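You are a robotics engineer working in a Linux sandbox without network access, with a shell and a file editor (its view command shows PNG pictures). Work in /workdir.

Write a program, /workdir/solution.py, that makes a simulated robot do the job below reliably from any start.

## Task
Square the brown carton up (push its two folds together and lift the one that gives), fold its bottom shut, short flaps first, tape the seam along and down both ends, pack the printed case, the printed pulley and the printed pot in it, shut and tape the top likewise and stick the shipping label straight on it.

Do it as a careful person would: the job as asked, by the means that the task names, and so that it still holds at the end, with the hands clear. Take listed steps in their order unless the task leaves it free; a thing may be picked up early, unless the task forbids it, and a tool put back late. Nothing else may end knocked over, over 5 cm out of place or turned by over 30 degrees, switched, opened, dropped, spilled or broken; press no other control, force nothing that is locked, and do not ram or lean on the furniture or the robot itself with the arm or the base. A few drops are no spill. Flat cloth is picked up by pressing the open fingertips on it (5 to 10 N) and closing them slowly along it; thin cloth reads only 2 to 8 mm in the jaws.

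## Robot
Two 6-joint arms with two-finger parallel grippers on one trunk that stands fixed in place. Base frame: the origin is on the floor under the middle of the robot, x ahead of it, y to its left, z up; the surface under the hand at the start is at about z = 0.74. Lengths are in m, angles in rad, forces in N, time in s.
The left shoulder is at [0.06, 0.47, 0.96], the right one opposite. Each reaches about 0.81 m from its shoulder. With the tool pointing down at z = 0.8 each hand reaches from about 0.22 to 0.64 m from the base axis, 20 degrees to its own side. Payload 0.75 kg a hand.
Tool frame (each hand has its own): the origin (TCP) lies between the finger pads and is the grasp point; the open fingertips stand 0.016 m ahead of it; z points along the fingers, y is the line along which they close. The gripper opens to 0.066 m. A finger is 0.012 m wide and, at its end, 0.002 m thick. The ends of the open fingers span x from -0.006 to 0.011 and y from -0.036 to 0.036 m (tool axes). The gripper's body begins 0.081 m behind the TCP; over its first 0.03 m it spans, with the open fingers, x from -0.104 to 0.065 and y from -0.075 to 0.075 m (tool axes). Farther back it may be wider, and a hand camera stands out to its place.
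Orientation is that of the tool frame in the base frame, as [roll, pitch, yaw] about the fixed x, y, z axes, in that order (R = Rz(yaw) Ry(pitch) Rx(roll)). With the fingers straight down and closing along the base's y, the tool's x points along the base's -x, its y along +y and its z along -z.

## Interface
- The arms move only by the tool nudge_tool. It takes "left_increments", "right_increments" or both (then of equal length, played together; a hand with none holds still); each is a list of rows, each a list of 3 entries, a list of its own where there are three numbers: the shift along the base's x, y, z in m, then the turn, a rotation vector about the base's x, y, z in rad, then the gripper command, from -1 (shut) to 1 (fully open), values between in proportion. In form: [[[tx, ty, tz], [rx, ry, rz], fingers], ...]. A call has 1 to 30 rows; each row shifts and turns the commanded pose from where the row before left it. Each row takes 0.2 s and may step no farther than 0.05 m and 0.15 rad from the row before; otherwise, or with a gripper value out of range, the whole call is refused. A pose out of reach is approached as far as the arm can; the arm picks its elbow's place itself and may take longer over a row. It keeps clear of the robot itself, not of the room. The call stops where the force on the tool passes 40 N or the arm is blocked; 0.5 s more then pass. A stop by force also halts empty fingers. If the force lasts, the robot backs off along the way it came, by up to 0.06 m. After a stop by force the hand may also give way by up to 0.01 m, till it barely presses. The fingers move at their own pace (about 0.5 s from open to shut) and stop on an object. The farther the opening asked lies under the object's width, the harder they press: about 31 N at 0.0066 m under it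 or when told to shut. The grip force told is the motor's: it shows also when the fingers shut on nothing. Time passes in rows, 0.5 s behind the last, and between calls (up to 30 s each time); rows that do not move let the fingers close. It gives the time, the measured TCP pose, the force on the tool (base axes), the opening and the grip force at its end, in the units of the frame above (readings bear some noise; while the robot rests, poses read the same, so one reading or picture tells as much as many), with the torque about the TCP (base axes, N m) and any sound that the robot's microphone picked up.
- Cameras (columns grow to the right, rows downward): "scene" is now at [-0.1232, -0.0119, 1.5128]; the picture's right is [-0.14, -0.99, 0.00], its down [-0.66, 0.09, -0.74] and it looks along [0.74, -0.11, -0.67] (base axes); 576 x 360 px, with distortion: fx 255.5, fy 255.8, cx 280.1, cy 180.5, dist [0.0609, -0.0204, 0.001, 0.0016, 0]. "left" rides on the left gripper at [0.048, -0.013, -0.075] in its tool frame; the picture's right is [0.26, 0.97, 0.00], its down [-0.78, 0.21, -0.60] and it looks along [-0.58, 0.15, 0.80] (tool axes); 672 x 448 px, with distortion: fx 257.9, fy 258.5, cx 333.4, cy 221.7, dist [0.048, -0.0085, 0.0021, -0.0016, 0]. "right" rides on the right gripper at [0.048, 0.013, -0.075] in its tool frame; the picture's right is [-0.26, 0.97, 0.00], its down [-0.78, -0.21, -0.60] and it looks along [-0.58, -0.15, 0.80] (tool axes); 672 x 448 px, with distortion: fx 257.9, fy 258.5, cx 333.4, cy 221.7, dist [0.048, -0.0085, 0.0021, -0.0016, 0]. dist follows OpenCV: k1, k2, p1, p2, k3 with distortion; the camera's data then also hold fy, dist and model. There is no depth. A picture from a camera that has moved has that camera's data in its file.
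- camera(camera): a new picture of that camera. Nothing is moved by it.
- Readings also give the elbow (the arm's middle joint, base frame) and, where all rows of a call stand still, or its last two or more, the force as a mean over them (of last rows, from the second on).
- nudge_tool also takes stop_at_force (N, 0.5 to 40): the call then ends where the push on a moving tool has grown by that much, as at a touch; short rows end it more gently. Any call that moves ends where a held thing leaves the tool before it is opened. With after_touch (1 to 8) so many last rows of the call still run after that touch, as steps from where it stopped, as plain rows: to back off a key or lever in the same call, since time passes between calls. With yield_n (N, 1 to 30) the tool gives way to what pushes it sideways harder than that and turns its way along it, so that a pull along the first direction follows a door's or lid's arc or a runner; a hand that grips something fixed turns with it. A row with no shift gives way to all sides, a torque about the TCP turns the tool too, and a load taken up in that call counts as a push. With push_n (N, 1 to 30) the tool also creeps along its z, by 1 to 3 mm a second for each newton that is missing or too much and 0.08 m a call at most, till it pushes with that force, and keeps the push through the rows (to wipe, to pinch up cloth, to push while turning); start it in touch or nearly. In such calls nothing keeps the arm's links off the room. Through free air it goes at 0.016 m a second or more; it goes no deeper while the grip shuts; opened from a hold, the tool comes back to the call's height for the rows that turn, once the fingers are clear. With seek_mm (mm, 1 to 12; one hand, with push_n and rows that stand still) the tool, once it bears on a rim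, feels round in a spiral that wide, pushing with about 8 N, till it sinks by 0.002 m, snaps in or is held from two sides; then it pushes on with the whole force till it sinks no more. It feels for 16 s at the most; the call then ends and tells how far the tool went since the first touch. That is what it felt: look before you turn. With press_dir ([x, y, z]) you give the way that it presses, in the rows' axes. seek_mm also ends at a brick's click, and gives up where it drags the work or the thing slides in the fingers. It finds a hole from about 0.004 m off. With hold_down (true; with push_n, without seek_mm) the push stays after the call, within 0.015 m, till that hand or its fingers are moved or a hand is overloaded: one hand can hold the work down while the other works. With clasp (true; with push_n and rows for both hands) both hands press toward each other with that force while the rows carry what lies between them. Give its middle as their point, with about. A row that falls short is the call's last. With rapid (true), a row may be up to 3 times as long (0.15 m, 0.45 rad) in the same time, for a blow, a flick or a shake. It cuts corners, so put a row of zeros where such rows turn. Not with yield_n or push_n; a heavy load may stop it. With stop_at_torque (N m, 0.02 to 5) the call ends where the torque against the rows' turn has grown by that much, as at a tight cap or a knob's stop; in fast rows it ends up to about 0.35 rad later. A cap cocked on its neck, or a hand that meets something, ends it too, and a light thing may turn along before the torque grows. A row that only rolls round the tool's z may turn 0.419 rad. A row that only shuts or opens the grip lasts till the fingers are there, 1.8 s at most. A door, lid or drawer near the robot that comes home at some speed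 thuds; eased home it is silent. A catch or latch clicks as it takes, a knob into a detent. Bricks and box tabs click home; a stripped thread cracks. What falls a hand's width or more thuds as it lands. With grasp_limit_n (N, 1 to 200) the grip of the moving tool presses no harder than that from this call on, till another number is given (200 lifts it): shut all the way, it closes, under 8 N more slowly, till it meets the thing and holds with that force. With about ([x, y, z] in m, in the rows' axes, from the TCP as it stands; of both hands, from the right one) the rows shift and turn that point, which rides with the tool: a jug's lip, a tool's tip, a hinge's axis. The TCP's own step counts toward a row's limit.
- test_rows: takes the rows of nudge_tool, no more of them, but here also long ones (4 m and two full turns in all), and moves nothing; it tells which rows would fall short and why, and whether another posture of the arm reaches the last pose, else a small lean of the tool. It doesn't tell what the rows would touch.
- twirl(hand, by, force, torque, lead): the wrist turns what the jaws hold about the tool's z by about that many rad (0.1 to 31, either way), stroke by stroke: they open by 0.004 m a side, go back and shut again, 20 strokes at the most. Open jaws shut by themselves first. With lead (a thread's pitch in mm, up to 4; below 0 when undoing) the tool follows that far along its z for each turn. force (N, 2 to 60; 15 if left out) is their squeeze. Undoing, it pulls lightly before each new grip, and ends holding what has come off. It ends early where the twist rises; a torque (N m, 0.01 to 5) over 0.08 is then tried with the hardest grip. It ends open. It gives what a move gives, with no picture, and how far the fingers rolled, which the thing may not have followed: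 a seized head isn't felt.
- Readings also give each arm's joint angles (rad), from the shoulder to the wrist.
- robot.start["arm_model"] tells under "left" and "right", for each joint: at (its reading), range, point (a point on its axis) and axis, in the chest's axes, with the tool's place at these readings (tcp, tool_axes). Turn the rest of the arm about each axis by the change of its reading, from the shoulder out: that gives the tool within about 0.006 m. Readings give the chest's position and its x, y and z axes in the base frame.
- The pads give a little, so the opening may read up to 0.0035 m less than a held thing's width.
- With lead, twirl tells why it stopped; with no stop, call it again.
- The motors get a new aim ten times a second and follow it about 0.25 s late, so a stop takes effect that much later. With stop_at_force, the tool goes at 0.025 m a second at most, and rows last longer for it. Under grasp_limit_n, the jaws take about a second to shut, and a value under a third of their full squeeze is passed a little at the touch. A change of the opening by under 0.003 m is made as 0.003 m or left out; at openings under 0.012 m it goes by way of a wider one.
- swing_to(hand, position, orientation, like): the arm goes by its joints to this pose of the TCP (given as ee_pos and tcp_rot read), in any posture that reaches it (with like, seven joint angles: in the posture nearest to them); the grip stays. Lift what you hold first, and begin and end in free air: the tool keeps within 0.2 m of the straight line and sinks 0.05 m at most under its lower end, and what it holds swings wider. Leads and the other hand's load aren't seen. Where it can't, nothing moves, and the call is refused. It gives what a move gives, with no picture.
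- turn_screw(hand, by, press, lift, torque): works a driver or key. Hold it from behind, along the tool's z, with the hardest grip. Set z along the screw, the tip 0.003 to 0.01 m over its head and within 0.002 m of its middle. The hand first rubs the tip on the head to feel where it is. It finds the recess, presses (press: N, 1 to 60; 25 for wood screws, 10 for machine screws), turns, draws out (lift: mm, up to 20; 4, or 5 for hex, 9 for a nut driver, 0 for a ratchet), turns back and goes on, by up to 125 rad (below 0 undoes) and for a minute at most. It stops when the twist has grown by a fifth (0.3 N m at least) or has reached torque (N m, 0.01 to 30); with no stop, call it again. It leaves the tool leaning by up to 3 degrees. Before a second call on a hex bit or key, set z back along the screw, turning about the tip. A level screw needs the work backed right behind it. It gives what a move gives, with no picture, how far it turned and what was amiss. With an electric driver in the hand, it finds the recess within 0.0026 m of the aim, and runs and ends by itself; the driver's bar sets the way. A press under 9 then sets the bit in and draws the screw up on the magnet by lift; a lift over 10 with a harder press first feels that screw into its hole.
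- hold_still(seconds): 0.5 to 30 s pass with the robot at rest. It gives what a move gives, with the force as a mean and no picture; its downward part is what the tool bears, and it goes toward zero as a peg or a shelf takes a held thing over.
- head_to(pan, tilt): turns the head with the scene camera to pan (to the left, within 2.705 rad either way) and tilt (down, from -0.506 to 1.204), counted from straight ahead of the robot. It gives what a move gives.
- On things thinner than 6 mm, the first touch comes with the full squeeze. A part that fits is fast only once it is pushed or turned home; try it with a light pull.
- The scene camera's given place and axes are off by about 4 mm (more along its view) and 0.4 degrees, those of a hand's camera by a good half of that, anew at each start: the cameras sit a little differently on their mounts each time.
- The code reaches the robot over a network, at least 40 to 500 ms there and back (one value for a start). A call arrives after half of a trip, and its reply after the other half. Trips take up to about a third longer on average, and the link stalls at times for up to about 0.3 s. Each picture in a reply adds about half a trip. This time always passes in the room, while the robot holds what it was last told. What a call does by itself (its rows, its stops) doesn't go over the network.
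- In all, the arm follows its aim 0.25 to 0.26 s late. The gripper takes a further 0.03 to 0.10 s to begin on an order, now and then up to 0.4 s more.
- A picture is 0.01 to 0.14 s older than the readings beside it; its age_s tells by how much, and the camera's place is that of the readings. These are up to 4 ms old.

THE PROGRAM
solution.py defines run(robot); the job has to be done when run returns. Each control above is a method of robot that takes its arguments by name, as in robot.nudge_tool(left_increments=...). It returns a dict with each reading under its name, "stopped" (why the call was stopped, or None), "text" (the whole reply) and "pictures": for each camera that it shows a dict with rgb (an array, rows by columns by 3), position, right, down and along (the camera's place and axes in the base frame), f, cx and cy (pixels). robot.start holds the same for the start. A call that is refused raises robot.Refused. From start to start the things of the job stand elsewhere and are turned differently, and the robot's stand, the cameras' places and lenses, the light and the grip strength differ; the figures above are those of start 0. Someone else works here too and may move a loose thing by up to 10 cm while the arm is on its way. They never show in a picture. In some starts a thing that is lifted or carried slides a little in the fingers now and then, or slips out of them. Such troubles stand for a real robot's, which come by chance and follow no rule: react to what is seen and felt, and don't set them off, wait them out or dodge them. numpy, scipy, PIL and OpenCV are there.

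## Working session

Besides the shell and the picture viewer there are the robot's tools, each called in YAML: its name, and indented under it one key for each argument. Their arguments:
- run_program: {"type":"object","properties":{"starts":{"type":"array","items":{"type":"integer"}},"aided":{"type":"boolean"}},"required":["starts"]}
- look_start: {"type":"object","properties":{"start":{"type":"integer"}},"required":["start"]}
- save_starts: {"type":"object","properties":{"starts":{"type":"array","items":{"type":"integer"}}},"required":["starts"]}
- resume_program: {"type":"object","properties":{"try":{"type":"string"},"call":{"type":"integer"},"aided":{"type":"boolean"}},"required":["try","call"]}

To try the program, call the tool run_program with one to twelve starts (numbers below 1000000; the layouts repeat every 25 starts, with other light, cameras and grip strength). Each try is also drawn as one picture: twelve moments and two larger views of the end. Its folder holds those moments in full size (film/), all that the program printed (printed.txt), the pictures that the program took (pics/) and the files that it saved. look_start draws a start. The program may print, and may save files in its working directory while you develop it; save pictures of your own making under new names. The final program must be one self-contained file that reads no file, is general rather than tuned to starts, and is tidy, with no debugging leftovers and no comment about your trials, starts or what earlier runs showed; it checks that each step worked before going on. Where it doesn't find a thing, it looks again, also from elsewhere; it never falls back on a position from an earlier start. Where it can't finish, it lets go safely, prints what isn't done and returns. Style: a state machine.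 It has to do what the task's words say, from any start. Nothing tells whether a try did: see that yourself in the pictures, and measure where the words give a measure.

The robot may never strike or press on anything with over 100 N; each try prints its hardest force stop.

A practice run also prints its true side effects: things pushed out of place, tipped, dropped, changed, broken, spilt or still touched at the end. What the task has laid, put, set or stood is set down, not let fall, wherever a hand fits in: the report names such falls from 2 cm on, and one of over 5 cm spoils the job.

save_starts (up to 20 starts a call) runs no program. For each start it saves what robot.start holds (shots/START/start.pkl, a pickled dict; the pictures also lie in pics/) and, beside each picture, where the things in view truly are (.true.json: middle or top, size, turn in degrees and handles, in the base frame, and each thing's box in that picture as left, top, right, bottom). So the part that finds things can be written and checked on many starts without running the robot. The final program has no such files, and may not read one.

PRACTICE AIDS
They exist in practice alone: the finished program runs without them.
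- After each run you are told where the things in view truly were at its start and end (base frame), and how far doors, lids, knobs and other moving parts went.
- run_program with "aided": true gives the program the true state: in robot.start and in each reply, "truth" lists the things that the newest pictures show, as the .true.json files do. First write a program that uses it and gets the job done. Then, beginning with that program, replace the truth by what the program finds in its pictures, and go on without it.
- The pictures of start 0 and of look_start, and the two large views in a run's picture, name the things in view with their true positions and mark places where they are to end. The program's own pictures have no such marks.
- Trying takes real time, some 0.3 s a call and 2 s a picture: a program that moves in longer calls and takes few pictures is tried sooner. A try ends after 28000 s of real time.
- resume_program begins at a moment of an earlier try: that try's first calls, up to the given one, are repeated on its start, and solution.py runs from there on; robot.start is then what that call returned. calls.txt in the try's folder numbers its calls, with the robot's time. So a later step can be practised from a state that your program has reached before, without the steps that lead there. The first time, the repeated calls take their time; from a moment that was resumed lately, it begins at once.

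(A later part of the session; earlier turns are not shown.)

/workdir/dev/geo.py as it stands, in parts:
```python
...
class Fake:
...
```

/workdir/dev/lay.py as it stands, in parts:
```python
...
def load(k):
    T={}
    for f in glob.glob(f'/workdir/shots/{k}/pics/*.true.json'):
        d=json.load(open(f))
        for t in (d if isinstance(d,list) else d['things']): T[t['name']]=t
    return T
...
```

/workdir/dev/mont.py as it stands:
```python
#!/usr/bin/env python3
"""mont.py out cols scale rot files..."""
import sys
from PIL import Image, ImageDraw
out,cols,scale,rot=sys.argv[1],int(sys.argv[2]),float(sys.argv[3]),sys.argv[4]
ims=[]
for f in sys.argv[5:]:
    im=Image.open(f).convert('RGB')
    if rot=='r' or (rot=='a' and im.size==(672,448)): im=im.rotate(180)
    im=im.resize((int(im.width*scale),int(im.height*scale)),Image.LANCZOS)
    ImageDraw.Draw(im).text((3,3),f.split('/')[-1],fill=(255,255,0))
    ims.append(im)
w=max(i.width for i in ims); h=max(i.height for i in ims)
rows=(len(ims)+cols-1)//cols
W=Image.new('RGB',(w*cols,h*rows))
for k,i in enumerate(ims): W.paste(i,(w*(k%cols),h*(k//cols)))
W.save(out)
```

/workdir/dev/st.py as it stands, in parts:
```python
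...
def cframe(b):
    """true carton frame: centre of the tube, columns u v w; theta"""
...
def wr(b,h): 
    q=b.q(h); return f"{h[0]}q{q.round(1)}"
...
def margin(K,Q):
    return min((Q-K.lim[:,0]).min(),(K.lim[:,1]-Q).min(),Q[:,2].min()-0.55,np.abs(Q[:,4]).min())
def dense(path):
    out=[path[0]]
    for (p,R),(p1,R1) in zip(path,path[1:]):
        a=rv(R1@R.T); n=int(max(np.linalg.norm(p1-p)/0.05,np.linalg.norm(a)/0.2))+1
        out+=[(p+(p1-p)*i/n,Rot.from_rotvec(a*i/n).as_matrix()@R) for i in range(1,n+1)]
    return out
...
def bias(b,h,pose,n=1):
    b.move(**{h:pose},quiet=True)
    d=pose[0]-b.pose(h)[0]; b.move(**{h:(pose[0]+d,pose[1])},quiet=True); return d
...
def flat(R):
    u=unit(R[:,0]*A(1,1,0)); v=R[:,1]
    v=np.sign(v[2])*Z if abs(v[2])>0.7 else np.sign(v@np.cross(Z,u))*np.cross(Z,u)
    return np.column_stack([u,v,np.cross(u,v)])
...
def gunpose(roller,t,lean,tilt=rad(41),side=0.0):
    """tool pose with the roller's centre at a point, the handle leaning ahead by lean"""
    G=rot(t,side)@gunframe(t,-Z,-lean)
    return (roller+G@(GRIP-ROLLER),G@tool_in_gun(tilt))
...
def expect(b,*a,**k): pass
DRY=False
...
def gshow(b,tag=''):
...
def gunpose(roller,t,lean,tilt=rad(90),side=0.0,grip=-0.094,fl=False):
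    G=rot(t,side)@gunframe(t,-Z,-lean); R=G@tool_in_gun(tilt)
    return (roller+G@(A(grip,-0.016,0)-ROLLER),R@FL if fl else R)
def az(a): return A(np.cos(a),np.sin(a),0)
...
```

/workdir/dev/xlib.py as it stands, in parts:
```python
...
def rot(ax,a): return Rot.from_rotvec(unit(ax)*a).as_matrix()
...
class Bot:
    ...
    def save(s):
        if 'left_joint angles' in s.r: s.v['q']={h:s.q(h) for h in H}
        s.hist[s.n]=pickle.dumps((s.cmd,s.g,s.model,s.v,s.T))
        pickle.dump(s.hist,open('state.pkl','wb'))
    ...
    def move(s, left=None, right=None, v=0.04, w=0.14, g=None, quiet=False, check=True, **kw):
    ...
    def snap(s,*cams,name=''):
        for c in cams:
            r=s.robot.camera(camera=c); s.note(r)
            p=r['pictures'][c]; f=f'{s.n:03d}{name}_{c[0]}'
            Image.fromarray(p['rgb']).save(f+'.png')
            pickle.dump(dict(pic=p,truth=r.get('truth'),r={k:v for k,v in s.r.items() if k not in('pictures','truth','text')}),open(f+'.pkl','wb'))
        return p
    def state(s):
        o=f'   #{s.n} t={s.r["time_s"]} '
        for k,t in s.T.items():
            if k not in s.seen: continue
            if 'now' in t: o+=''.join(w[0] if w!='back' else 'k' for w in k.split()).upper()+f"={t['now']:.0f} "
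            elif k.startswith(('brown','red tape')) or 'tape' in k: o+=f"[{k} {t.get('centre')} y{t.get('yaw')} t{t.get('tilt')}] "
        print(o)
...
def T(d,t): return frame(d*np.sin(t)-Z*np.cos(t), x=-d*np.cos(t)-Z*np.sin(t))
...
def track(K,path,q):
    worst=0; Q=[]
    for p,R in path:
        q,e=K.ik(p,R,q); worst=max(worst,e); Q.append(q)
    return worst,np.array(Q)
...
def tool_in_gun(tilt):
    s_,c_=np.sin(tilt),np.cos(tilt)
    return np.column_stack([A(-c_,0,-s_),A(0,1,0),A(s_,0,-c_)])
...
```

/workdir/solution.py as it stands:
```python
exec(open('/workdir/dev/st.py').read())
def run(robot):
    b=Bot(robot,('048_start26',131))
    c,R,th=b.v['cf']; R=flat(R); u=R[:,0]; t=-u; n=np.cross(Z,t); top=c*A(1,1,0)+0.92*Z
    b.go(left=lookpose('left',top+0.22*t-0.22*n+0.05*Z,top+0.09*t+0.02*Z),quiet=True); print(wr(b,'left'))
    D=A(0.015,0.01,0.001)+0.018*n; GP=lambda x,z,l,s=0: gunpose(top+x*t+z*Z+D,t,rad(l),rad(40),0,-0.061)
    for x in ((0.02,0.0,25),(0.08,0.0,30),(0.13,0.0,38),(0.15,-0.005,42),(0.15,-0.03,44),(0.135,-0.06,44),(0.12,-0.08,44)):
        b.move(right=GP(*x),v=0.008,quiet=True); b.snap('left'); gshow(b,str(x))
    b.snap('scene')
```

resume_program:
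  try: "runs/048_start26"
  call: 131
  aided: true

```text
start 26: the program ran to its end; ended at 211 s after 16 calls; force stops 0; side effects: pc gun is still touched; picture: runs/049_start26/film.png
truly, at the start (base frame, m): brown carton middle [0.452, -0.015, 0.742], turned -88.0 degrees; printed case middle [0.542, 0.395, 0.763], turned -153.0 degrees; brown carton inside top [0.407, -0.016, 0.818], turned -88.0 degrees; printed pulley middle [0.576, 0.306, 0.764], turned -159.0 degrees; printed pot middle [0.609, 0.218, 0.769], turned -159.0 degrees; shipping label middle [0.654, -0.294, 0.815], turned -97.0 degrees; brown carton front bottom flap middle [0.363, -0.018, 0.742], turned to 0.0 degrees (shut 90.0, open 0.0); brown carton left bottom flap middle [0.366, 0.017, 0.748], turned to 0.0 degrees (shut 90.0, open 0.0); brown carton back bottom flap middle [0.368, -0.168, 0.751], turned to 0.0 degrees (shut 90.0, open 0.0); brown carton left wall middle [0.451, 0.02, 0.748], turned to 2.0 degrees (shut 90.0, open 0.0); brown carton back wall middle [0.457, -0.165, 0.751], turned to 178.0 degrees (shut 90.0, open 0.0); brown carton left top flap middle [0.535, 0.023, 0.748], turned to 0.0 degrees (shut 90.0, open 0.0); brown carton front top flap middle [0.541, -0.012, 0.742], turned to 0.0 degrees (shut 90.0, open 0.0); brown carton back top flap middle [0.546, -0.162, 0.751], turned to 0.0 degrees (shut 90.0, open 0.0); parts board middle [0.576, 0.306, 0.744], turned -159.0 degrees
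truly, at the end (base frame, m): brown carton middle [0.362, -0.162, 0.866], turned -39.0 degrees; printed case middle [0.542, 0.395, 0.763], turned -153.0 degrees; printed pulley middle [0.576, 0.306, 0.764], turned -159.0 degrees; printed pot middle [0.609, 0.218, 0.769], turned -159.0 degrees; shipping label middle [0.654, -0.294, 0.815], turned -97.0 degrees; red tape gun middle [0.268, 0.021, 0.973], turned -38.0 degrees; brown carton left wall middle [0.325, -0.034, 0.866], turned to 87.4 degrees (shut 90.0, open 0.0); brown carton left bottom flap middle [0.354, -0.059, 0.912], turned to 92.2 degrees (shut 90.0, open 0.0); brown carton back bottom flap middle [0.444, -0.07, 0.94], turned to 53.2 degrees (shut 90.0, open 0.0); brown carton back wall middle [0.463, -0.046, 0.866], turned to 92.6 degrees (shut 90.0, open 0.0); brown carton front bottom flap middle [0.379, -0.141, 0.944], turned to 46.0 degrees (shut 90.0, open 0.0); brown carton left top flap middle [0.325, -0.034, 0.782], turned to 0.0 degrees (shut 90.0, open 0.0); brown carton back top flap middle [0.463, -0.047, 0.778], turned to 0.7 degrees (shut 90.0, open 0.0); brown carton right bottom flap middle [0.471, -0.149, 0.911], turned to 93.3 degrees (shut 90.0, open 0.0); brown carton front top flap middle [0.363, -0.161, 0.778], turned to 1.3 degrees (shut 90.0, open 0.0); parts board middle [0.576, 0.306, 0.744], turned -159.0 degrees
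truly, parts that move: brown carton front bottom flap turns from 90 (shut) to 0 (open) degrees: 0 at the start, 0 to 88.5 on the way, 46 at the end; brown carton left bottom flap turns from 90 (shut) to 0 (open) degrees: 0 at the start, 0 to 92.3 on the way, 92.2 at the end; brown carton back bottom flap turns from 90 (shut) to 0 (open) degrees: 0 at the start, 0 to 90.4 on the way, 53.2 at the end; brown carton left wall turns from 90 (shut) to 0 (open) degrees: 2 at the start, 2 to 87.5 on the way, 87.4 at the end; brown carton back wall turns from 90 (shut) to 0 (open) degrees: 178 at the start, 92.5 to 178 on the way, 92.6 at the end; brown carton left top flap turns from 90 (shut) to 0 (open) degrees: 0 at the start, 0 to 0 on the way, 0 at the end; brown carton front top flap turns from 90 (shut) to 0 (open) degrees: 0 at the start, 0 to 2.9 on the way, 1.3 at the end; brown carton back top flap turns from 90 (shut) to 0 (open) degrees: 0 at the start, 0 to 2.3 on the way, 0.7 at the end
lq[ 0.4  0.3  1.9  1.4  1.3 -2.1]
  >> heard: rip
 #134 (0.02, 0.0, 25) roller t,n,z=[-10.  -6.  11.] lean=29 side=-2 yaw=3 tilt=42 grip=[-60. -18.  -1.] c=[ 0.4   -0.092  0.866] y=-40 92/93/47/90 [-1  1  2] [ 0 -4 -1] 
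 #136 (0.08, 0.0, 30) roller t,n,z=[52. -7. 11.] lean=33 side=-3 yaw=2 tilt=43 grip=[-58. -19.  -0.] c=[ 0.4   -0.092  0.866] y=-40 92/93/46/90 [-1  0  3] [ -1 -11  -5] 
 #138 (0.13, 0.0, 38) roller t,n,z=[118.  -5.   5.] lean=39 side=-3 yaw=3 tilt=44 grip=[-56. -20.  -1.] c=[ 0.404 -0.095  0.866] y=-40 92/93/46/53 [-2  0  2] [  0 -13  -8] 
 #140 (0.15, -0.005, 42) roller t,n,z=[137.  -8.   1.] lean=43 side=-4 yaw=3 tilt=44 grip=[-55. -21.  -1.] c=[ 0.404 -0.095  0.866] y=-40 92/93/46/53 [-2  0  1] [  1 -14  -7] 
 #142 (0.15, -0.03, 44) roller t,n,z=[139. -10. -19.] lean=45 side=-4 yaw=2 tilt=45 grip=[-54. -21.  -1.] c=[ 0.404 -0.095  0.866] y=-40 92/93/46/53 [-2  0  2] [ 0  1 -1] 
 #144 (0.135, -0.06, 44) roller t,n,z=[129.  -9. -56.] lean=45 side=-4 yaw=2 tilt=44 grip=[-54. -20.   0.] c=[ 0.405 -0.096  0.866] y=-40 92/93/46/53 [-2  1  2] [-2  7  0] 
 #146 (0.12, -0.08, 44) roller t,n,z=[124. -11. -82.] lean=46 side=-3 yaw=3 tilt=44 grip=[-53. -19.   1.] c=[ 0.412 -0.104  0.866] y=-39 92/93/46/53 [-2  1  2] [-1 11 -3]
```

```bash
cd /workdir; python3 dev/mont.py /tmp/m.png 2 1.0 a runs/049_start26/{134_l,138_l,146_l,147_s}.png
```

```text
(no output)
```

View /tmp/m.png

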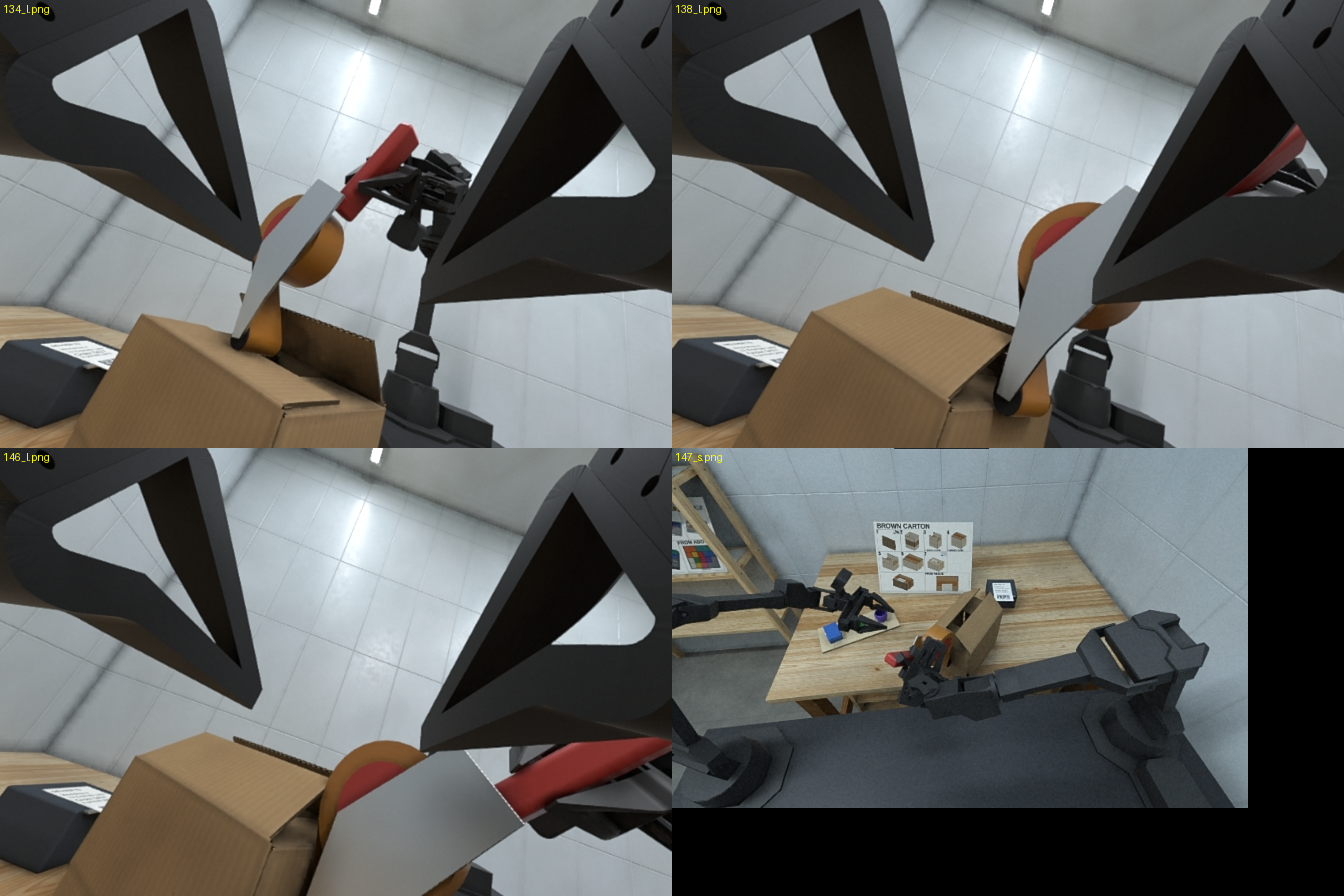

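```bash
cd /workdir; grep -l "heard" runs/*/printed.txt; grep -h -B1 -A1 "heard" runs/01[3-6]*/printed.txt | cut -c1-200; cat runs/015_start1/printed.txt | cut -c1-220 | head -40; python3 - <<'EOF'
from PIL import Image
def c(f,box,s,r=True):
    im=Image.open(f)
    if r: im=im.rotate(180)
    im=im.crop(box); return im.resize((int(im.width*s),int(im.height*s)),Image.LANCZOS)
I=[c('runs/049_start26/134_l.png',(190,260,310,380),4),c('runs/049_start26/140_l.png',(280,300,420,440),3.4),c('runs/048_start26/130_s.png',(265,125,335,195),6.8,False)]
W=Image.new('RGB',(1440,480))
for i,m in enumerate(I): W.paste(m,(480*i,0))
W.save('/tmp/m.png')
EOF
```

```text
runs/035_start26/printed.txt
runs/047_start26/printed.txt
runs/048_start26/printed.txt
runs/049_start26/printed.txt
#28 l [ 0.292 -0.03   0.872] e[-0.  3. -2.] a[ 0. -0. -1.] F[-2.  9.  4.] w0.0661 0.1
#30 r [ 0.428 -0.094  0.956] e[ 4. -5.  3.] a[-3. -1.  2.] F[ -3. -11.   8.] w0.0244 20.7
   gun [[0.426, -0.131, 0.913], -90.0, 89, [[0.425, -0.074, 0.989]]] True []
#32 r [ 0.423 -0.082  0.976] e[ -2.  -3. -17.] a[-1.  1. -0.] F[-4. -9. -5.] w0.0218 21.2
   gun [[0.418, -0.109, 0.926], -94.0, 89, [[0.42, -0.067, 1.011]]] True []
#34 r [ 0.424 -0.198  0.947] e[ -1.   1. -21.] a[-2.  2. -0.] F[ 6.  9. -5.] w0.0218 21.5
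   gun [[0.419, -0.185, 0.885], 99.0, 87, [[0.424, -0.197, 0.979]]] True []
```

View /tmp/m.png

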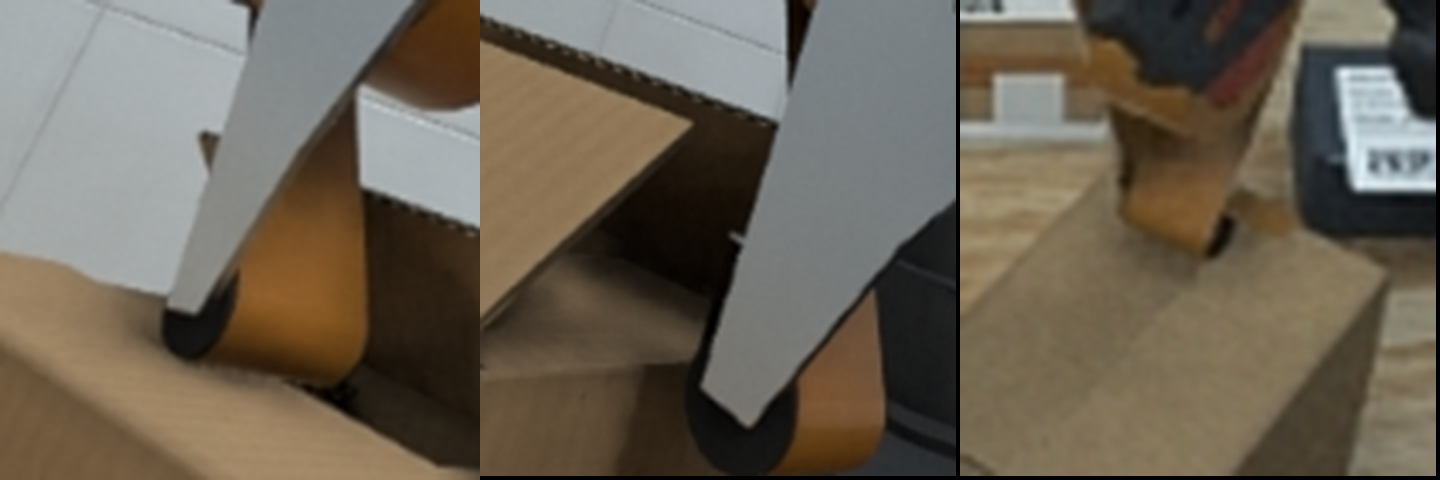

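```bash
cd /workdir; grep -h "heard" runs/035_start26/printed.txt | cut -c1-200; cat runs/014_start1/printed.txt | cut -c1-200; cat runs/014_start1/solution.py runs/015_start1/solution.py; python3 - <<'EOF'
from PIL import Image
def c(f,box,s,r=True):
    im=Image.open(f)
    if r: im=im.rotate(180)
    im=im.crop(box); return im.resize((int(im.width*s),int(im.height*s)),Image.LANCZOS)
I=[c('runs/048_start26/%s_l.png'%k,(330,140,430,240),3.6) for k in (122,124,126,128)]+[c('runs/049_start26/136_l.png',(180,260,340,420),2.25),c('runs/048_start26/131_l.png',(380,140,520,280),2.57),c('runs/047_start26/121_l.png',(330,130,430,230),3.6),c('runs/049_start26/144_l.png',(260,308,400,448),2.57)]
W=Image.new('RGB',(1440,720))
for i,m in enumerate(I): W.paste(m,(360*(i%4),360*(i//4)))
W.save('/tmp/m.png')
EOF
```

```text
  >> heard: thud
#17 swing r e[  0.   1. -24.] a[-1.  2. -1.] q[ 0.98  0.2   1.74 -0.96  1.15 -1.92] 
   gun [[0.42, -0.222, 0.959], -100.0, 87, [[0.426, -0.174, 1.041]]] True []
  !! IK left 0.0 elbow 1.88 wrist 0.11 [ 1.02  0.42  1.91 -1.78  0.11  1.78]
#18 l [0.358 0.026 0.873] e[-2.  6.  3.] a[-1.  1.  1.] F[-5.  6.  4.] w0.0661 0.2
#21 r [ 0.423 -0.193  0.969] e[-2. -2. -6.] a[ 0.  1. -1.] F[ 0.  0. -2.] w0.0216 21.0
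   gun [[0.419, -0.222, 0.922], -96.0, 89, [[0.423, -0.176, 1.005]]] True []
#22 r [ 0.426 -0.192  0.959] e[ 1. -1.  4.] a[-0. -0.  0.] F[-0.  2.  8.] w0.0218 21.1
   gun [[0.423, -0.221, 0.911], -93.0, 89, [[0.425, -0.174, 0.994]]] True []
#24 r [ 0.426 -0.137  0.955] e[ 1. -5.  0.] a[-2. -0.  1.] F[ -4. -10.   5.] w0.0224 20.8
   gun [[0.422, -0.17, 0.912], -92.0, 89, [[0.424, -0.116, 0.991]]] True []
exec(open('/workdir/dev/xlib.py').read())
def run(robot):
    b=Bot(robot,('013_start1',15)); name='red tape gun'
    def gs(): print('   gun',[b.T[name].get(k) for k in ('centre','yaw','tilt','handles')], name in b.seen,[t for k,t in b.T.items() if 'tape' in k and k!=name])
    Tg=tool_in_gun(rad(41)); gp=A(-0.06,-0.018,-0.005)
    def pose(r,t,n,nu):
        G=gunframe(t,n,rad(nu)); return r+G@(gp-ROLLER),G@Tg
    b.rel('right',0.1*Z,quiet=True)
    b.swing('right',*pose(A(0.42,-0.23,0.83),Y,-Z,-20),like=A(0.9,0.3,1.7,-1.05,1.1,-1.9)); gs()
    b.move(left=(A(0.36,0.02,0.87),frame(A(0.5,-0.6,-0.7),y=A(1,0.6,0))@Rz(0)))
    b.snap('left','scene')
    b.move(right=pose(A(0.42,-0.23,0.775),Y,-Z,-20),v=0.02); gs()
    b.move(right=pose(A(0.42,-0.23,0.755),Y,-Z,-20),v=0.01); gs()
    b.snap('left')
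    b.move(right=pose(A(0.42,-0.17,0.755),Y,-Z,-20),v=0.01); gs()
    b.snap('left','scene','right')
exec(open('/workdir/dev/xlib.py').read())
def run(robot):
    b=Bot(robot,('014_start1',27)); name='red tape gun'
    def gs(): print('   gun',[b.T[name].get(k) for k in ('centre','yaw','tilt','handles')], name in b.seen,[t for k,t in b.T.items() if 'tape' in k and k!=name])
    Tg=tool_in_gun(rad(41)); gp=A(-0.06,-0.018,-0.005)
    def pose(r,t,n,nu):
        G=gunframe(t,n,rad(nu)); return r+G@(gp-ROLLER),G@Tg
    b.move(left=lookpose('left',A(0.22,0.02,0.87),A(0.42,-0.16,0.77)))
    b.snap('left')
    b.move(right=pose(A(0.42,-0.11,0.75),Y,-Z,-15),v=0.01); gs()
    b.snap('left')
    b.move(right=pose(A(0.42,-0.10,0.79),Y,-Z,-15),v=0.01); gs()
    b.snap('left')
    b.move(right=pose(A(0.42,-0.10,0.79),Y,-Z,20),v=0.01); gs()
    b.snap('left','scene')
```

View /tmp/m.png

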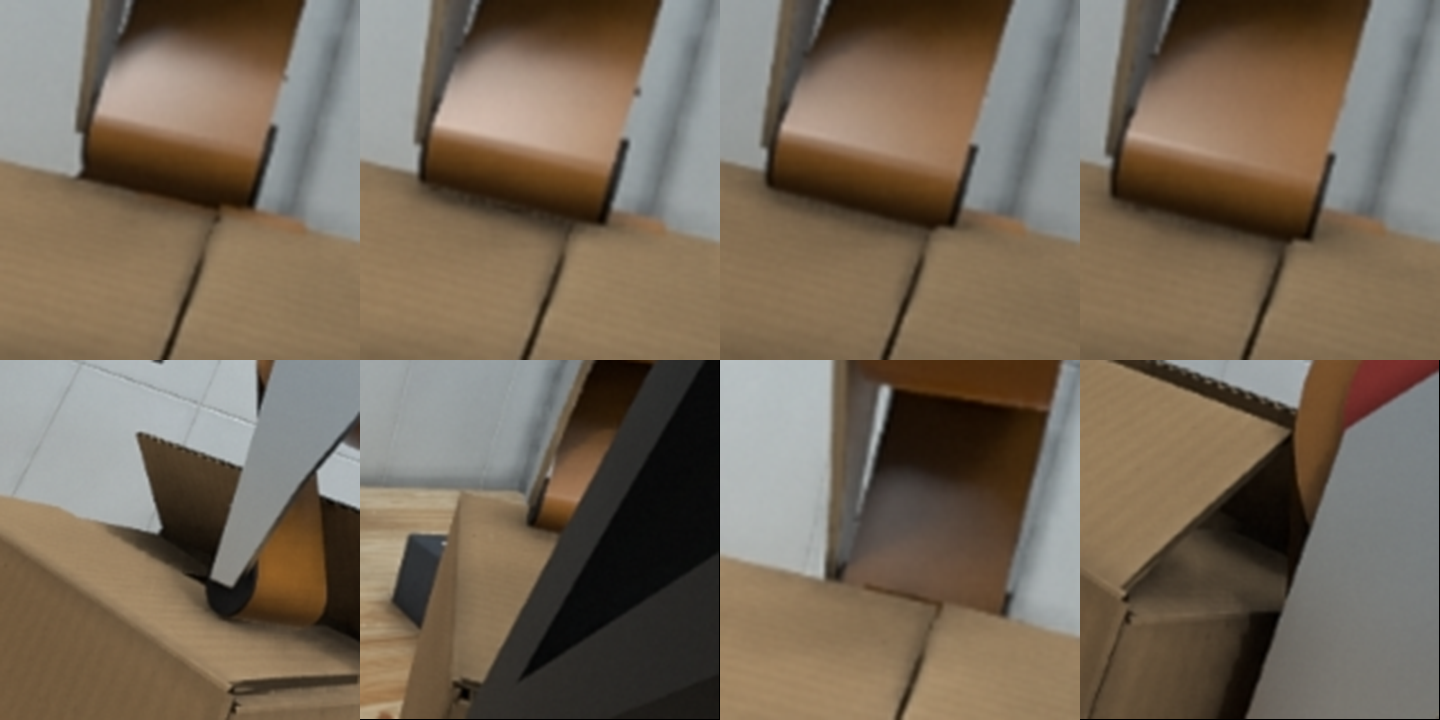

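```bash
cd /workdir; cat > solution.py <<'EOF'
exec(open('/workdir/dev/st.py').read())
def run(robot):
    b=Bot(robot,('047_start26',106))
    c,R,th=b.v['cf']; R=flat(R); u=R[:,0]; t=-u; n=np.cross(Z,t); top=c*A(1,1,0)+0.92*Z; expect(b,c,R,(90,90,90,90))
    D=A(0.015,0.01,0.001); GP=lambda x,z,l,s=0: gunpose(top+x*t+z*Z+D,t,rad(l),rad(38),0,-0.061)
    b.move(right=[GP(-0.15,0.06,40),GP(-0.10,0.05,32)],v=0.02,quiet=True); b.snap('left'); r=gshow(b)
    if not DRY: D+=(-0.10-r[0])*t-r[1]*n
    b.move(right=GP(-0.10,0.03,32),v=0.01,quiet=True); b.snap('left'); r=gshow(b)
    if not DRY: D+=-r[1]*n
    for x in ((-0.10,0.0,32),(-0.10,-0.015,32),(-0.07,-0.015,26),(-0.04,-0.015,20),(-0.02,-0.015,14),(-0.02,0.02,14),(-0.02,0.05,14),(-0.02,0.09,18)):
        b.move(right=GP(*x),v=0.008,quiet=True); b.snap('left'); gshow(b,str(x))
    b.snap('scene')
EOF
OMP_NUM_THREADS=1 python3 dev/dry.py 047_start26 106 | grep -v "l\.t" | tail -14
```

```text
 # 111 (-0.07, -0.015, 26)
 # 112 (-0.04, -0.015, 20)
  !! IK right 0.0077 elbow 1.62 wrist 0.57 [ 0.88  0.04  1.62 -0.28  0.57 -3.05]
      near: right IK:-8
 # 113 (-0.02, -0.015, 14)
  !! IK right 0.018 elbow 1.51 wrist 0.6 [ 0.88  0.04  1.51 -0.24  0.69 -3.05]
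      near: right IK:-18
 # 114 (-0.02, 0.02, 14)
  !! IK right 0.0249 elbow 1.4 wrist 0.71 [ 0.88  0.04  1.4  -0.22  0.78 -3.05]
      near: right IK:-25
 # 115 (-0.02, 0.05, 14)
  !! IK right 0.0239 elbow 1.25 wrist 0.81 [ 0.94  0.07  1.25 -0.31  0.92 -3.05]
      near: right IK:-22
 # 116 (-0.02, 0.09, 18)
```

```bash
cd /workdir; sed -i 's/(-0.02,-0.015,14),(-0.02,0.02,14),(-0.02,0.05,14),(-0.02,0.09,18)/(-0.03,-0.015,20),(-0.03,0.025,23),(-0.03,0.055,25),(-0.03,0.10,28)/' solution.py; OMP_NUM_THREADS=1 python3 dev/dry.py 047_start26 106 | grep -v "l\.t" | tail -8
```

```text
 # 111 (-0.07, -0.015, 26)
 # 112 (-0.04, -0.015, 20)
 # 113 (-0.03, -0.015, 20)
 # 114 (-0.03, 0.025, 23)
 # 115 (-0.03, 0.055, 25)
  !! IK right 0.0061 elbow 1.25 wrist 0.84 [ 1.06  0.08  1.25 -0.55  0.96 -3.05]
      near: right IK:-6
 # 116 (-0.03, 0.1, 28)
```

resume_program:
  try: "runs/047_start26"
  call: 106
  aided: true

```text
start 26: the program ran to its end; ended at 186 s after 21 calls; force stops 0; side effects: carton back bottom is still touched; carton front bottom is still touched; pc gun is still touched; picture: runs/050_start26/film.png
truly, at the start (base frame, m): brown carton middle [0.452, -0.015, 0.742], turned -88.0 degrees; printed case middle [0.542, 0.395, 0.763], turned -153.0 degrees; brown carton inside top [0.407, -0.016, 0.818], turned -88.0 degrees; printed pulley middle [0.576, 0.306, 0.764], turned -159.0 degrees; printed pot middle [0.609, 0.218, 0.769], turned -159.0 degrees; shipping label middle [0.654, -0.294, 0.815], turned -97.0 degrees; brown carton front bottom flap middle [0.363, -0.018, 0.742], turned to 0.0 degrees (shut 90.0, open 0.0); brown carton left bottom flap middle [0.366, 0.017, 0.748], turned to 0.0 degrees (shut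 90.0, open 0.0); brown carton back bottom flap middle [0.368, -0.168, 0.751], turned to 0.0 degrees (shut 90.0, open 0.0); brown carton left wall middle [0.451, 0.02, 0.748], turned to 2.0 degrees (shut 90.0, open 0.0); brown carton back wall middle [0.457, -0.165, 0.751], turned to 178.0 degrees (shut 90.0, open 0.0); brown carton left top flap middle [0.535, 0.023, 0.748], turned to 0.0 degrees (shut 90.0, open 0.0); brown carton front top flap middle [0.541, -0.012, 0.742], turned to 0.0 degrees (shut 90.0, open 0.0); brown carton back top flap middle [0.546, -0.162, 0.751], turned to 0.0 degrees (shut 90.0, open 0.0); parts board middle [0.576, 0.306, 0.744], turned -159.0 degrees
truly, at the end (base frame, m): brown carton middle [0.351, -0.145, 0.866], turned -40.0 degrees; brown carton inside top [0.4, -0.087, 0.911], turned -40.0 degrees; printed pot middle [0.609, 0.218, 0.769], turned -159.0 degrees; shipping label middle [0.654, -0.294, 0.815], turned -97.0 degrees; brown carton left bottom flap middle [0.346, -0.042, 0.912], turned to 92.3 degrees (shut 90.0, open 0.0); brown carton left wall middle [0.317, -0.017, 0.866], turned to 87.4 degrees (shut 90.0, open 0.0); red tape gun middle [0.407, -0.084, 1.141], turned -52.0 degrees; brown carton back bottom flap middle [0.43, -0.061, 0.917], turned to 90.4 degrees (shut 90.0, open 0.0); brown carton front bottom flap middle [0.376, -0.116, 0.918], turned to 88.5 degrees (shut 90.0, open 0.0); brown carton back wall middle [0.455, -0.032, 0.866], turned to 92.6 degrees (shut 90.0, open 0.0); brown carton left top flap middle [0.317, -0.017, 0.781], turned to 0.0 degrees (shut 90.0, open 0.0); brown carton right bottom flap middle [0.46, -0.135, 0.911], turned to 93.4 degrees (shut 90.0, open 0.0); brown carton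 front top flap middle [0.351, -0.146, 0.778], turned to -0.3 degrees (shut 90.0, open 0.0); brown carton right wall middle [0.488, -0.161, 0.866], turned to 87.4 degrees (shut 90.0, open 0.0); parts board middle [0.576, 0.306, 0.744], turned -159.0 degrees
truly, parts that move: brown carton front bottom flap turns from 90 (shut) to 0 (open) degrees: 0 at the start, 0 to 90.4 on the way, 88.5 at the end; brown carton left bottom flap turns from 90 (shut) to 0 (open) degrees: 0 at the start, 0 to 92.3 on the way, 92.3 at the end; brown carton back bottom flap turns from 90 (shut) to 0 (open) degrees: 0 at the start, 0 to 90.4 on the way, 90.4 at the end; brown carton left wall turns from 90 (shut) to 0 (open) degrees: 2 at the start, 2 to 87.9 on the way, 87.4 at the end; brown carton back wall turns from 90 (shut) to 0 (open) degrees: 178 at the start, 92.1 to 178 on the way, 92.6 at the end; brown carton left top flap turns from 90 (shut) to 0 (open) degrees: 0 at the start, 0 to 0 on the way, 0 at the end; brown carton front top flap turns from 90 (shut) to 0 (open) degrees: 0 at the start, -0.3 to 0.9 on the way, -0.3 at the end; brown carton back top flap turns from 90 (shut) to 0 (open) degrees: 0 at the start, 0 to 0 on the way, 0 at the end
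  !! IK right 0.0082 elbow 1.51 wrist 0.55 [ 0.93  0.04  1.51 -0.6   0.71 -3.05]
  >> right hand out of reach, approached as far as the arm can: row 2 (row 2: joint 6 at its end (1 is at the shoulder); short by 0.02 m and 0.017 rad)
 #108  roller t,n,z=[-173.   14.   28.] lean=38 side=4 yaw=3 tilt=35 grip=[-56. -18.   0.] c=[ 0.402 -0.089  0.866] y=-40 92/93/88/90 [-5  2 17] [-7 -8 -9] 
 #110  roller t,n,z=[-104.   -0.   13.] lean=38 side=3 yaw=3 tilt=36 grip=[-54. -19.   0.] c=[ 0.403 -0.089  0.866] y=-40 92/93/88/90 [-5  1 17] [ -3 -10  -7] 
  >> heard: rip
 #112 (-0.1, 0.0, 32) roller t,n,z=[-123.   -5.    3.] lean=43 side=2 yaw=4 tilt=36 grip=[-54. -19.   1.] c=[ 0.403 -0.089  0.866] y=-40 92/93/89/90 [-5  3 18] [ 2 -1  3] 
  >> heard: rip
 #114 (-0.1, -0.015, 32) roller t,n,z=[-129.   -6.  -12.] lean=45 side=2 yaw=3 tilt=37 grip=[-54. -19.   1.] c=[ 0.403 -0.089  0.866] y=-40 92/93/89/90 [-4  4 18] [1 0 4] 
 #116 (-0.07, -0.015, 26) roller t,n,z=[-131.   -7.  -15.] lean=46 side=1 yaw=3 tilt=38 grip=[-56. -18.   1.] c=[ 0.403 -0.089  0.866] y=-40 92/93/88/90 [-6  4 18] [ 3 -8 -4] 
 #118 (-0.04, -0.015, 20) roller t,n,z=[-131.    6.  -11.] lean=47 side=8 yaw=1 tilt=35 grip=[-58. -20.  -0.] c=[ 0.403 -0.089  0.866] y=-40 92/93/88/90 [-5  1 18] [ 8 -4 -6] 
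 #120 (-0.03, -0.015, 20) roller t,n,z=[-130.    9.  -10.] lean=47 side=9 yaw=0 tilt=35 grip=[-58. -20.  -1.] c=[ 0.402 -0.09   0.866] y=-40 92/93/88/90 [-7  4 18] [ 10 -14  -6] 
  >> heard: rip
 #122 (-0.03, 0.025, 23) roller t,n,z=[-88.   7.  12.] lean=43 side=7 yaw=2 tilt=35 grip=[-58. -20.  -1.] c=[ 0.403 -0.089  0.866] y=-40 92/93/89/90 [-5  3 16] [ 2 -5 -7] 
 #124 (-0.03, 0.055, 25) roller t,n,z=[-42.   7.  23.] lean=33 side=5 yaw=5 tilt=34 grip=[-59. -19.  -3.] c=[ 0.403 -0.089  0.866] y=-40 92/93/89/90 [-6  4 17] [-1 -6 -9] 
 #126 (-0.03, 0.1, 28) roller t,n,z=[-41.   7.  77.] lean=36 side=4 yaw=5 tilt=34 grip=[-59. -20.  -3.] c=[ 0.403 -0.089  0.866] y=-40 92/93/88/90 [-4  3 17] [ -4 -12 -10]
```

```bash
cd /workdir; python3 - <<'EOF'
from PIL import Image
def c(f,box,s,r=True):
    im=Image.open(f)
    if r: im=im.rotate(180)
    im=im.crop(box); return im.resize((int(im.width*s),int(im.height*s)),Image.LANCZOS)
I=[c('runs/050_start26/%s_l.png'%k,(325,135,445,255),3) for k in (110,112,114,120,122,124,126)]+[c('runs/050_start26/127_s.png',(255,125,335,205),4.5,False)]
W=Image.new('RGB',(1440,720))
for i,m in enumerate(I): W.paste(m,(360*(i%4),360*(i//4)))
W.save('/tmp/m.png')
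EOF
```

```text
(no output)
```

View /tmp/m.png

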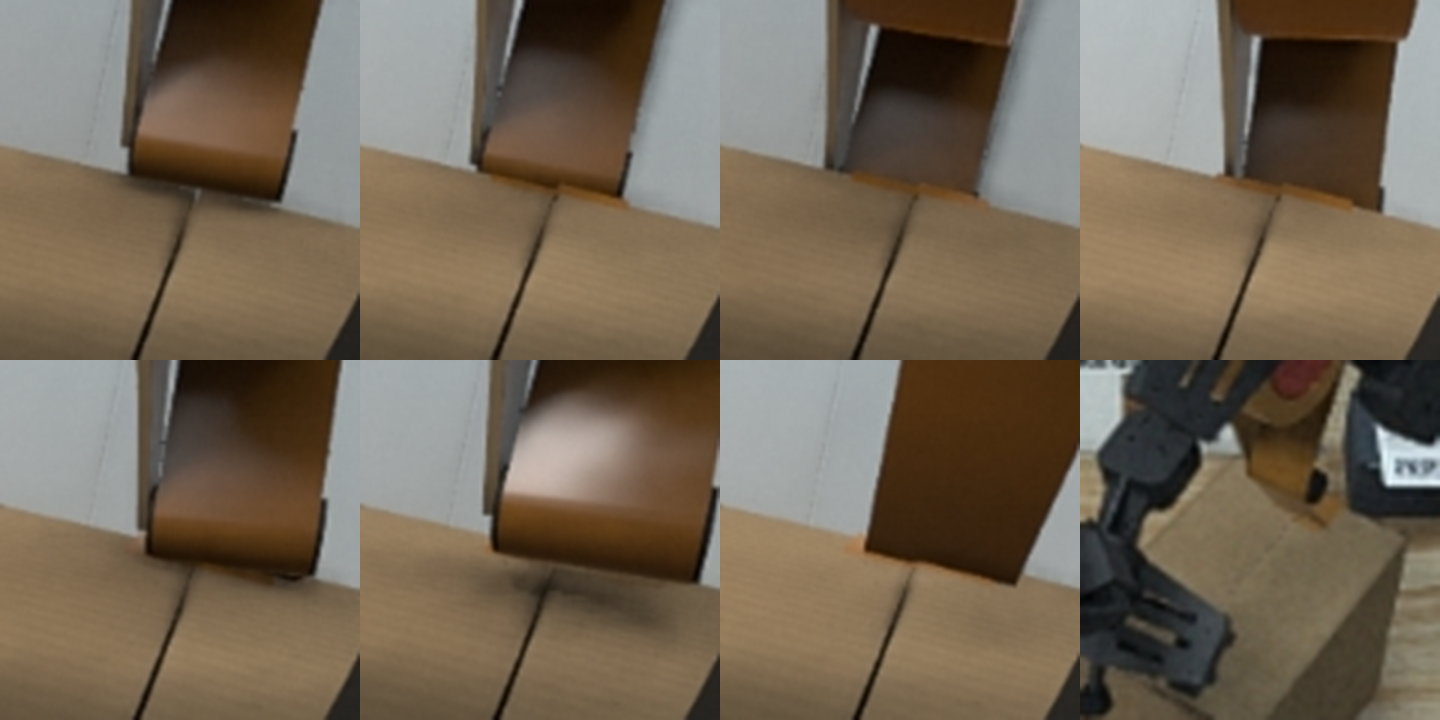

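```bash
cd /workdir; cat > /tmp/a.py <<'EOF'
exec(open('/workdir/dev/st.py').read())
for run,ns in (('050_start26',(110,112,114,116,118,120,122,124,126)),('049_start26',(134,138,142,146))):
  d=pickle.load(open(f'/workdir/runs/{run}/state.pkl','rb'))
  for n in ns:
    cmd,g,model,vv,TT=pickle.loads(d[n]); s=pickle.load(open(f'/workdir/runs/{run}/{n}_l.pkl','rb')); r=s['r']
    t=az(rad(140)); Rm=Rot.from_euler('xyz',r['right_tcp_rot']).as_matrix()
    ln=lambda R:deg(np.arctan2(-(R@tool_in_gun(rad(38)).T)[:,0]@t,-(R@tool_in_gun(rad(38)).T)[2,0]))
    G=TT['red tape gun']; dd=A(*G['handles'][0])-G['centre']; real=deg(np.arctan2(dd@t,dd[2]))-9.7
    K=Kin(model['right'],A(0,0,0.96)); qc,_=K.ik(*cmd['right'],vv['q']['right']); e=r['right_ee_pos']-cmd['right'][0]
    print(n,f"cmd {ln(cmd['right'][1]):.0f} read {ln(Rm):.0f} real {real:.0f} w {r['right_gripper_width']} f {r['right_grasp_force']} M{np.round(r['right_moment'],1)} F{np.round(r['right_ft_force'])} e_t {1e3*e@t:.0f} e_z {1e3*e[2]:.0f}",deg(vv['q']['right']-qc).round(0))
EOF
OMP_NUM_THREADS=1 python3 /tmp/a.py
```

```text
110 cmd 32 read 39 real 38 w 0.0218 f 32.5 M[0.2 0.1 0.2] F[ -3. -10.  -7.] e_t -53 e_z -35 [-5. -2. 11. -9. -5.  3.]
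112 cmd 32 read 42 real 43 w 0.0218 f 32.1 M[-0.6 -0.5 -0.2] F[ 2. -1.  3.] e_t -57 e_z -24 [ -5.  -2.   8. -11.  -4.   2.]
114 cmd 32 read 42 real 45 w 0.0218 f 32.0 M[-0.8 -0.3 -0.4] F[ 1. -0.  4.] e_t -60 e_z -26 [ -5.  -1.   8. -12.  -3.   3.]
116 cmd 26 read 38 real 46 w 0.0235 f 32.0 M[-0.7 -1.2 -0.1] F[ 3. -8. -4.] e_t -66 e_z -38 [ -6.  -1.   9. -13.  -3.   1.]
118 cmd 20 read 34 real 47 w 0.0252 f 32.1 M[-0.9 -1.7  0.1] F[ 8. -4. -6.] e_t -72 e_z -41 [ -6.  -1.   9. -12.  -4.  -2.]
120 cmd 20 read 33 real 47 w 0.0252 f 31.5 M[-0.3 -1.3  0.7] F[ 10. -14.  -6.] e_t -82 e_z -40 [ -7.  -1.   9. -11.  -4.  -3.]
122 cmd 23 read 32 real 43 w 0.0244 f 31.8 M[ 0.  -0.3  0.4] F[ 2. -5. -7.] e_t -61 e_z -47 [-5. -2. 11. -8. -5.  0.]
124 cmd 25 read 32 real 33 w 0.0216 f 31.9 M[0.4 0.2 0.1] F[-1. -6. -9.] e_t -53 e_z -47 [-4. -3. 13. -7. -6.  2.]
126 cmd 28 read 34 real 36 w 0.0216 f 31.5 M[0.5 0.2 0.2] F[ -4. -12. -10.] e_t -52 e_z -38 [-4. -5. 15. -6. -7.  2.]
134 cmd 25 read 24 real 29 w 0.0221 f 31.9 M[ 0.1 -0.4  0.2] F[ 0. -4. -1.] e_t -11 e_z 5 [-2.  0. -2.  4.  2. -4.]
138 cmd 38 read 36 real 39 w 0.0221 f 32.2 M[0.4 0.4 0.2] F[  0. -13.  -8.] e_t -8 e_z -4 [-1. -0. -0.  4.  1. -1.]
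142 cmd 44 read 41 real 45 w 0.0221 f 31.5 M[ 0.1  0.4 -0.2] F[ 0.  1. -1.] e_t -9 e_z 1 [-1. -1. -1.  4.  1. -1.]
146 cmd 44 read 42 real 46 w 0.0221 f 32.2 M[ 0.1  0.3 -0.3] F[-1. 11. -3.] e_t -5 e_z -14 [-1.  1. -1.  4.  0. -1.]
```

```bash
cd /workdir; cat > /tmp/k1.py <<'EOF'
exec(open('/workdir/dev/st.py').read()); exec(open('/workdir/dev/geo.py').read())
import sys
b=Fake(); K=b.K['right']
def best2(P,seeds):
    P=dense(P); o=(-9,'')
    a=np.arctan2(P[0][0][1]+0.47,P[0][0][0]-0.06)
    for s in seeds:
        q,e=K.ik(*P[0],A(a,0.2,1.6,*s),60)
        if e>1e-4: continue
        e,Q=track(K,P,q)
        if e<1e-3: o=max(o,(round(float(margin(K,Q)),2),'+' if q[4]>0 else '-'))
    return f'{o[0]:5.2f}{o[1]}' if o[0]>-9 else '   .  '
cx,cy=map(float,sys.argv[1:3]); AZ=(110,120,130,140,150,160,170,180,195)
print(cx,cy,AZ)
for tilt,fl,seeds in ((38,False,((-0.8,0.6,-2.6),(2.3,-0.6,0.3),(0.5,0.6,2.2))),(42,True,((0,1,0),)),(52,True,((0,1,0),)),(65,True,((0,1,0),))):
    o=f'T{tilt} {fl:d}: '
    for a in AZ:
        top=A(cx,cy,0.92); t=az(rad(a))
        P=[gunpose(top+x*t+z*Z,t,rad(l),rad(tilt),0,-0.061,fl) for x,z,l in ((-0.15,-0.055,3),(-0.115,-0.055,3),(-0.115,0.03,5),(0,0.012,25),(0.135,0.012,40),(0.115,-0.06,48),(0.14,-0.07,15))]
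        o+=best2(P,seeds)+' '
    print(o,flush=True)
EOF
(OMP_NUM_THREADS=1 python3 /tmp/k1.py 0.40 -0.09 > /tmp/o1 &  OMP_NUM_THREADS=1 python3 /tmp/k1.py 0.40 -0.02 >/tmp/o2; wait); cat /tmp/o1 /tmp/o2
```

```text
0.4 -0.09 (110, 120, 130, 140, 150, 160, 170, 180, 195)
T38 0:    .      .      .      .      .      .      .      .      .   
T42 1:    .      .    0.11+  0.61+  0.62+  0.47+  0.20+    .      .   
T52 1:    .      .      .    0.32+  0.43+  0.19+    .      .      .   
T65 1:    .      .      .      .   -0.09+    .      .      .      .   
0.4 -0.02 (110, 120, 130, 140, 150, 160, 170, 180, 195)
T38 0:    .      .      .      .      .      .      .      .      .   
T42 1:    .      .      .   -0.08+  0.44+  0.18+    .      .      .   
T52 1:    .      .      .      .    0.09+    .      .      .      .   
T65 1:    .      .      .      .      .      .      .      .      .   
```

```bash
cd /workdir; cat >> dev/st.py <<'EOF'
def gunpick(b,tau=40):
    G=b.T['red tape gun']; a=rad(G['yaw']); d=az(a); p=A(*G['handles'][0])+0.035*d; p[2]=0.766
    q1=np.arctan2(p[1]+0.47,p[0]-0.06); a=min(a,q1-rad(8)); d=az(a); Rg=T(-d,0); b.v['fl']=True; b.v['gun0']=(p,a)
    q=b.K['right'].ik(p+0.12*Z,Rg,A(q1,0.2,1.6,0,1.4,-2.9))[0]
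    b.move(right=b.route('right',p+0.12*Z,Rg,q),g={'right':1},quiet=True)
    dr=bias(b,'right',(p+0.045*Z,Rg)); b.move(right=(p+dr,Rg),v=0.012); b.move(g={'right':-1})
    P=[(p+0.2*np.sin(rad(f))*Z-0.0005*f*d,rot(np.cross(Z,d),rad(max(0,f-tau)))@Rg) for f in (10,25,tau,50,60,70)]
    b.move(right=P,v=0.012,quiet=True); b.move(right=(P[-1][0]+0.1*Z,None),v=0.02,quiet=True)
def turn_to(b,h,pose,a):
    """reach the pose by a turn of about a round the vertical"""
    p0,R0=b.cmd[h]; p1,R1=pose; e=rv(Rz(-a)@R1@R0.T); n=12
    return [(p0+(p1-p0)*(i/n)**2,Rz(a*i/n)@Rot.from_rotvec(e*i/n).as_matrix()@R0) for i in range(1,n+1)]
EOF
cat > solution.py <<'EOF'
exec(open('/workdir/dev/st.py').read())
def run(robot):
    b=Bot(robot,('045_start26',94))
    c,R,th=b.v['cf']; R=flat(R); u=R[:,0]; t=-u; n=np.cross(Z,t); top=c*A(1,1,0)+0.92*Z
    gunpick(b); b.snap('scene','right'); gshow(b); print(wr(b,'right'))
    c,R,th=cframe(b); R=flat(R); u=R[:,0]; t=-u; n=np.cross(Z,t); top=c*A(1,1,0)+0.92*Z; expect(b,c,R,(90,90,90,90))
    D=0*Z; GP=lambda x,z,l,s=0: gunpose(top+x*t+z*Z+D,t,rad(l),rad(40),0,-0.061,True)
    b.move(right=turn_to(b,'right',GP(-0.17,0.03,3),rad(-125))); print(wr(b,'right')); b.snap('scene','left','right'); gshow(b)
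EOF
OMP_NUM_THREADS=1 python3 dev/dry.py 045_start26 94 | grep -v "l\.t" | tail -14
```

```text
#98 r [ 0.428 -0.493  0.766] e[-0.  0. -0.] a[-0. -0.  0.] F[0. 0. 0.] w0.066 0
#99 r [ 0.428 -0.493  0.766] e[-0.  0. -0.] a[-0. -0.  0.] F[0. 0. 0.] w0.0 0
 # 101 
rq[-0.1  0.3  1.3  0.1  2.1 -3. ]
#102 r [ 0.556 -0.206  1.154] e[-0.  0. -0.] a[-0. -0. -0.] F[0. 0. 0.] w0.0 0
rq[ 0.4  0.2  1.2  0.5  1.  -0.7]
 # 102 
```

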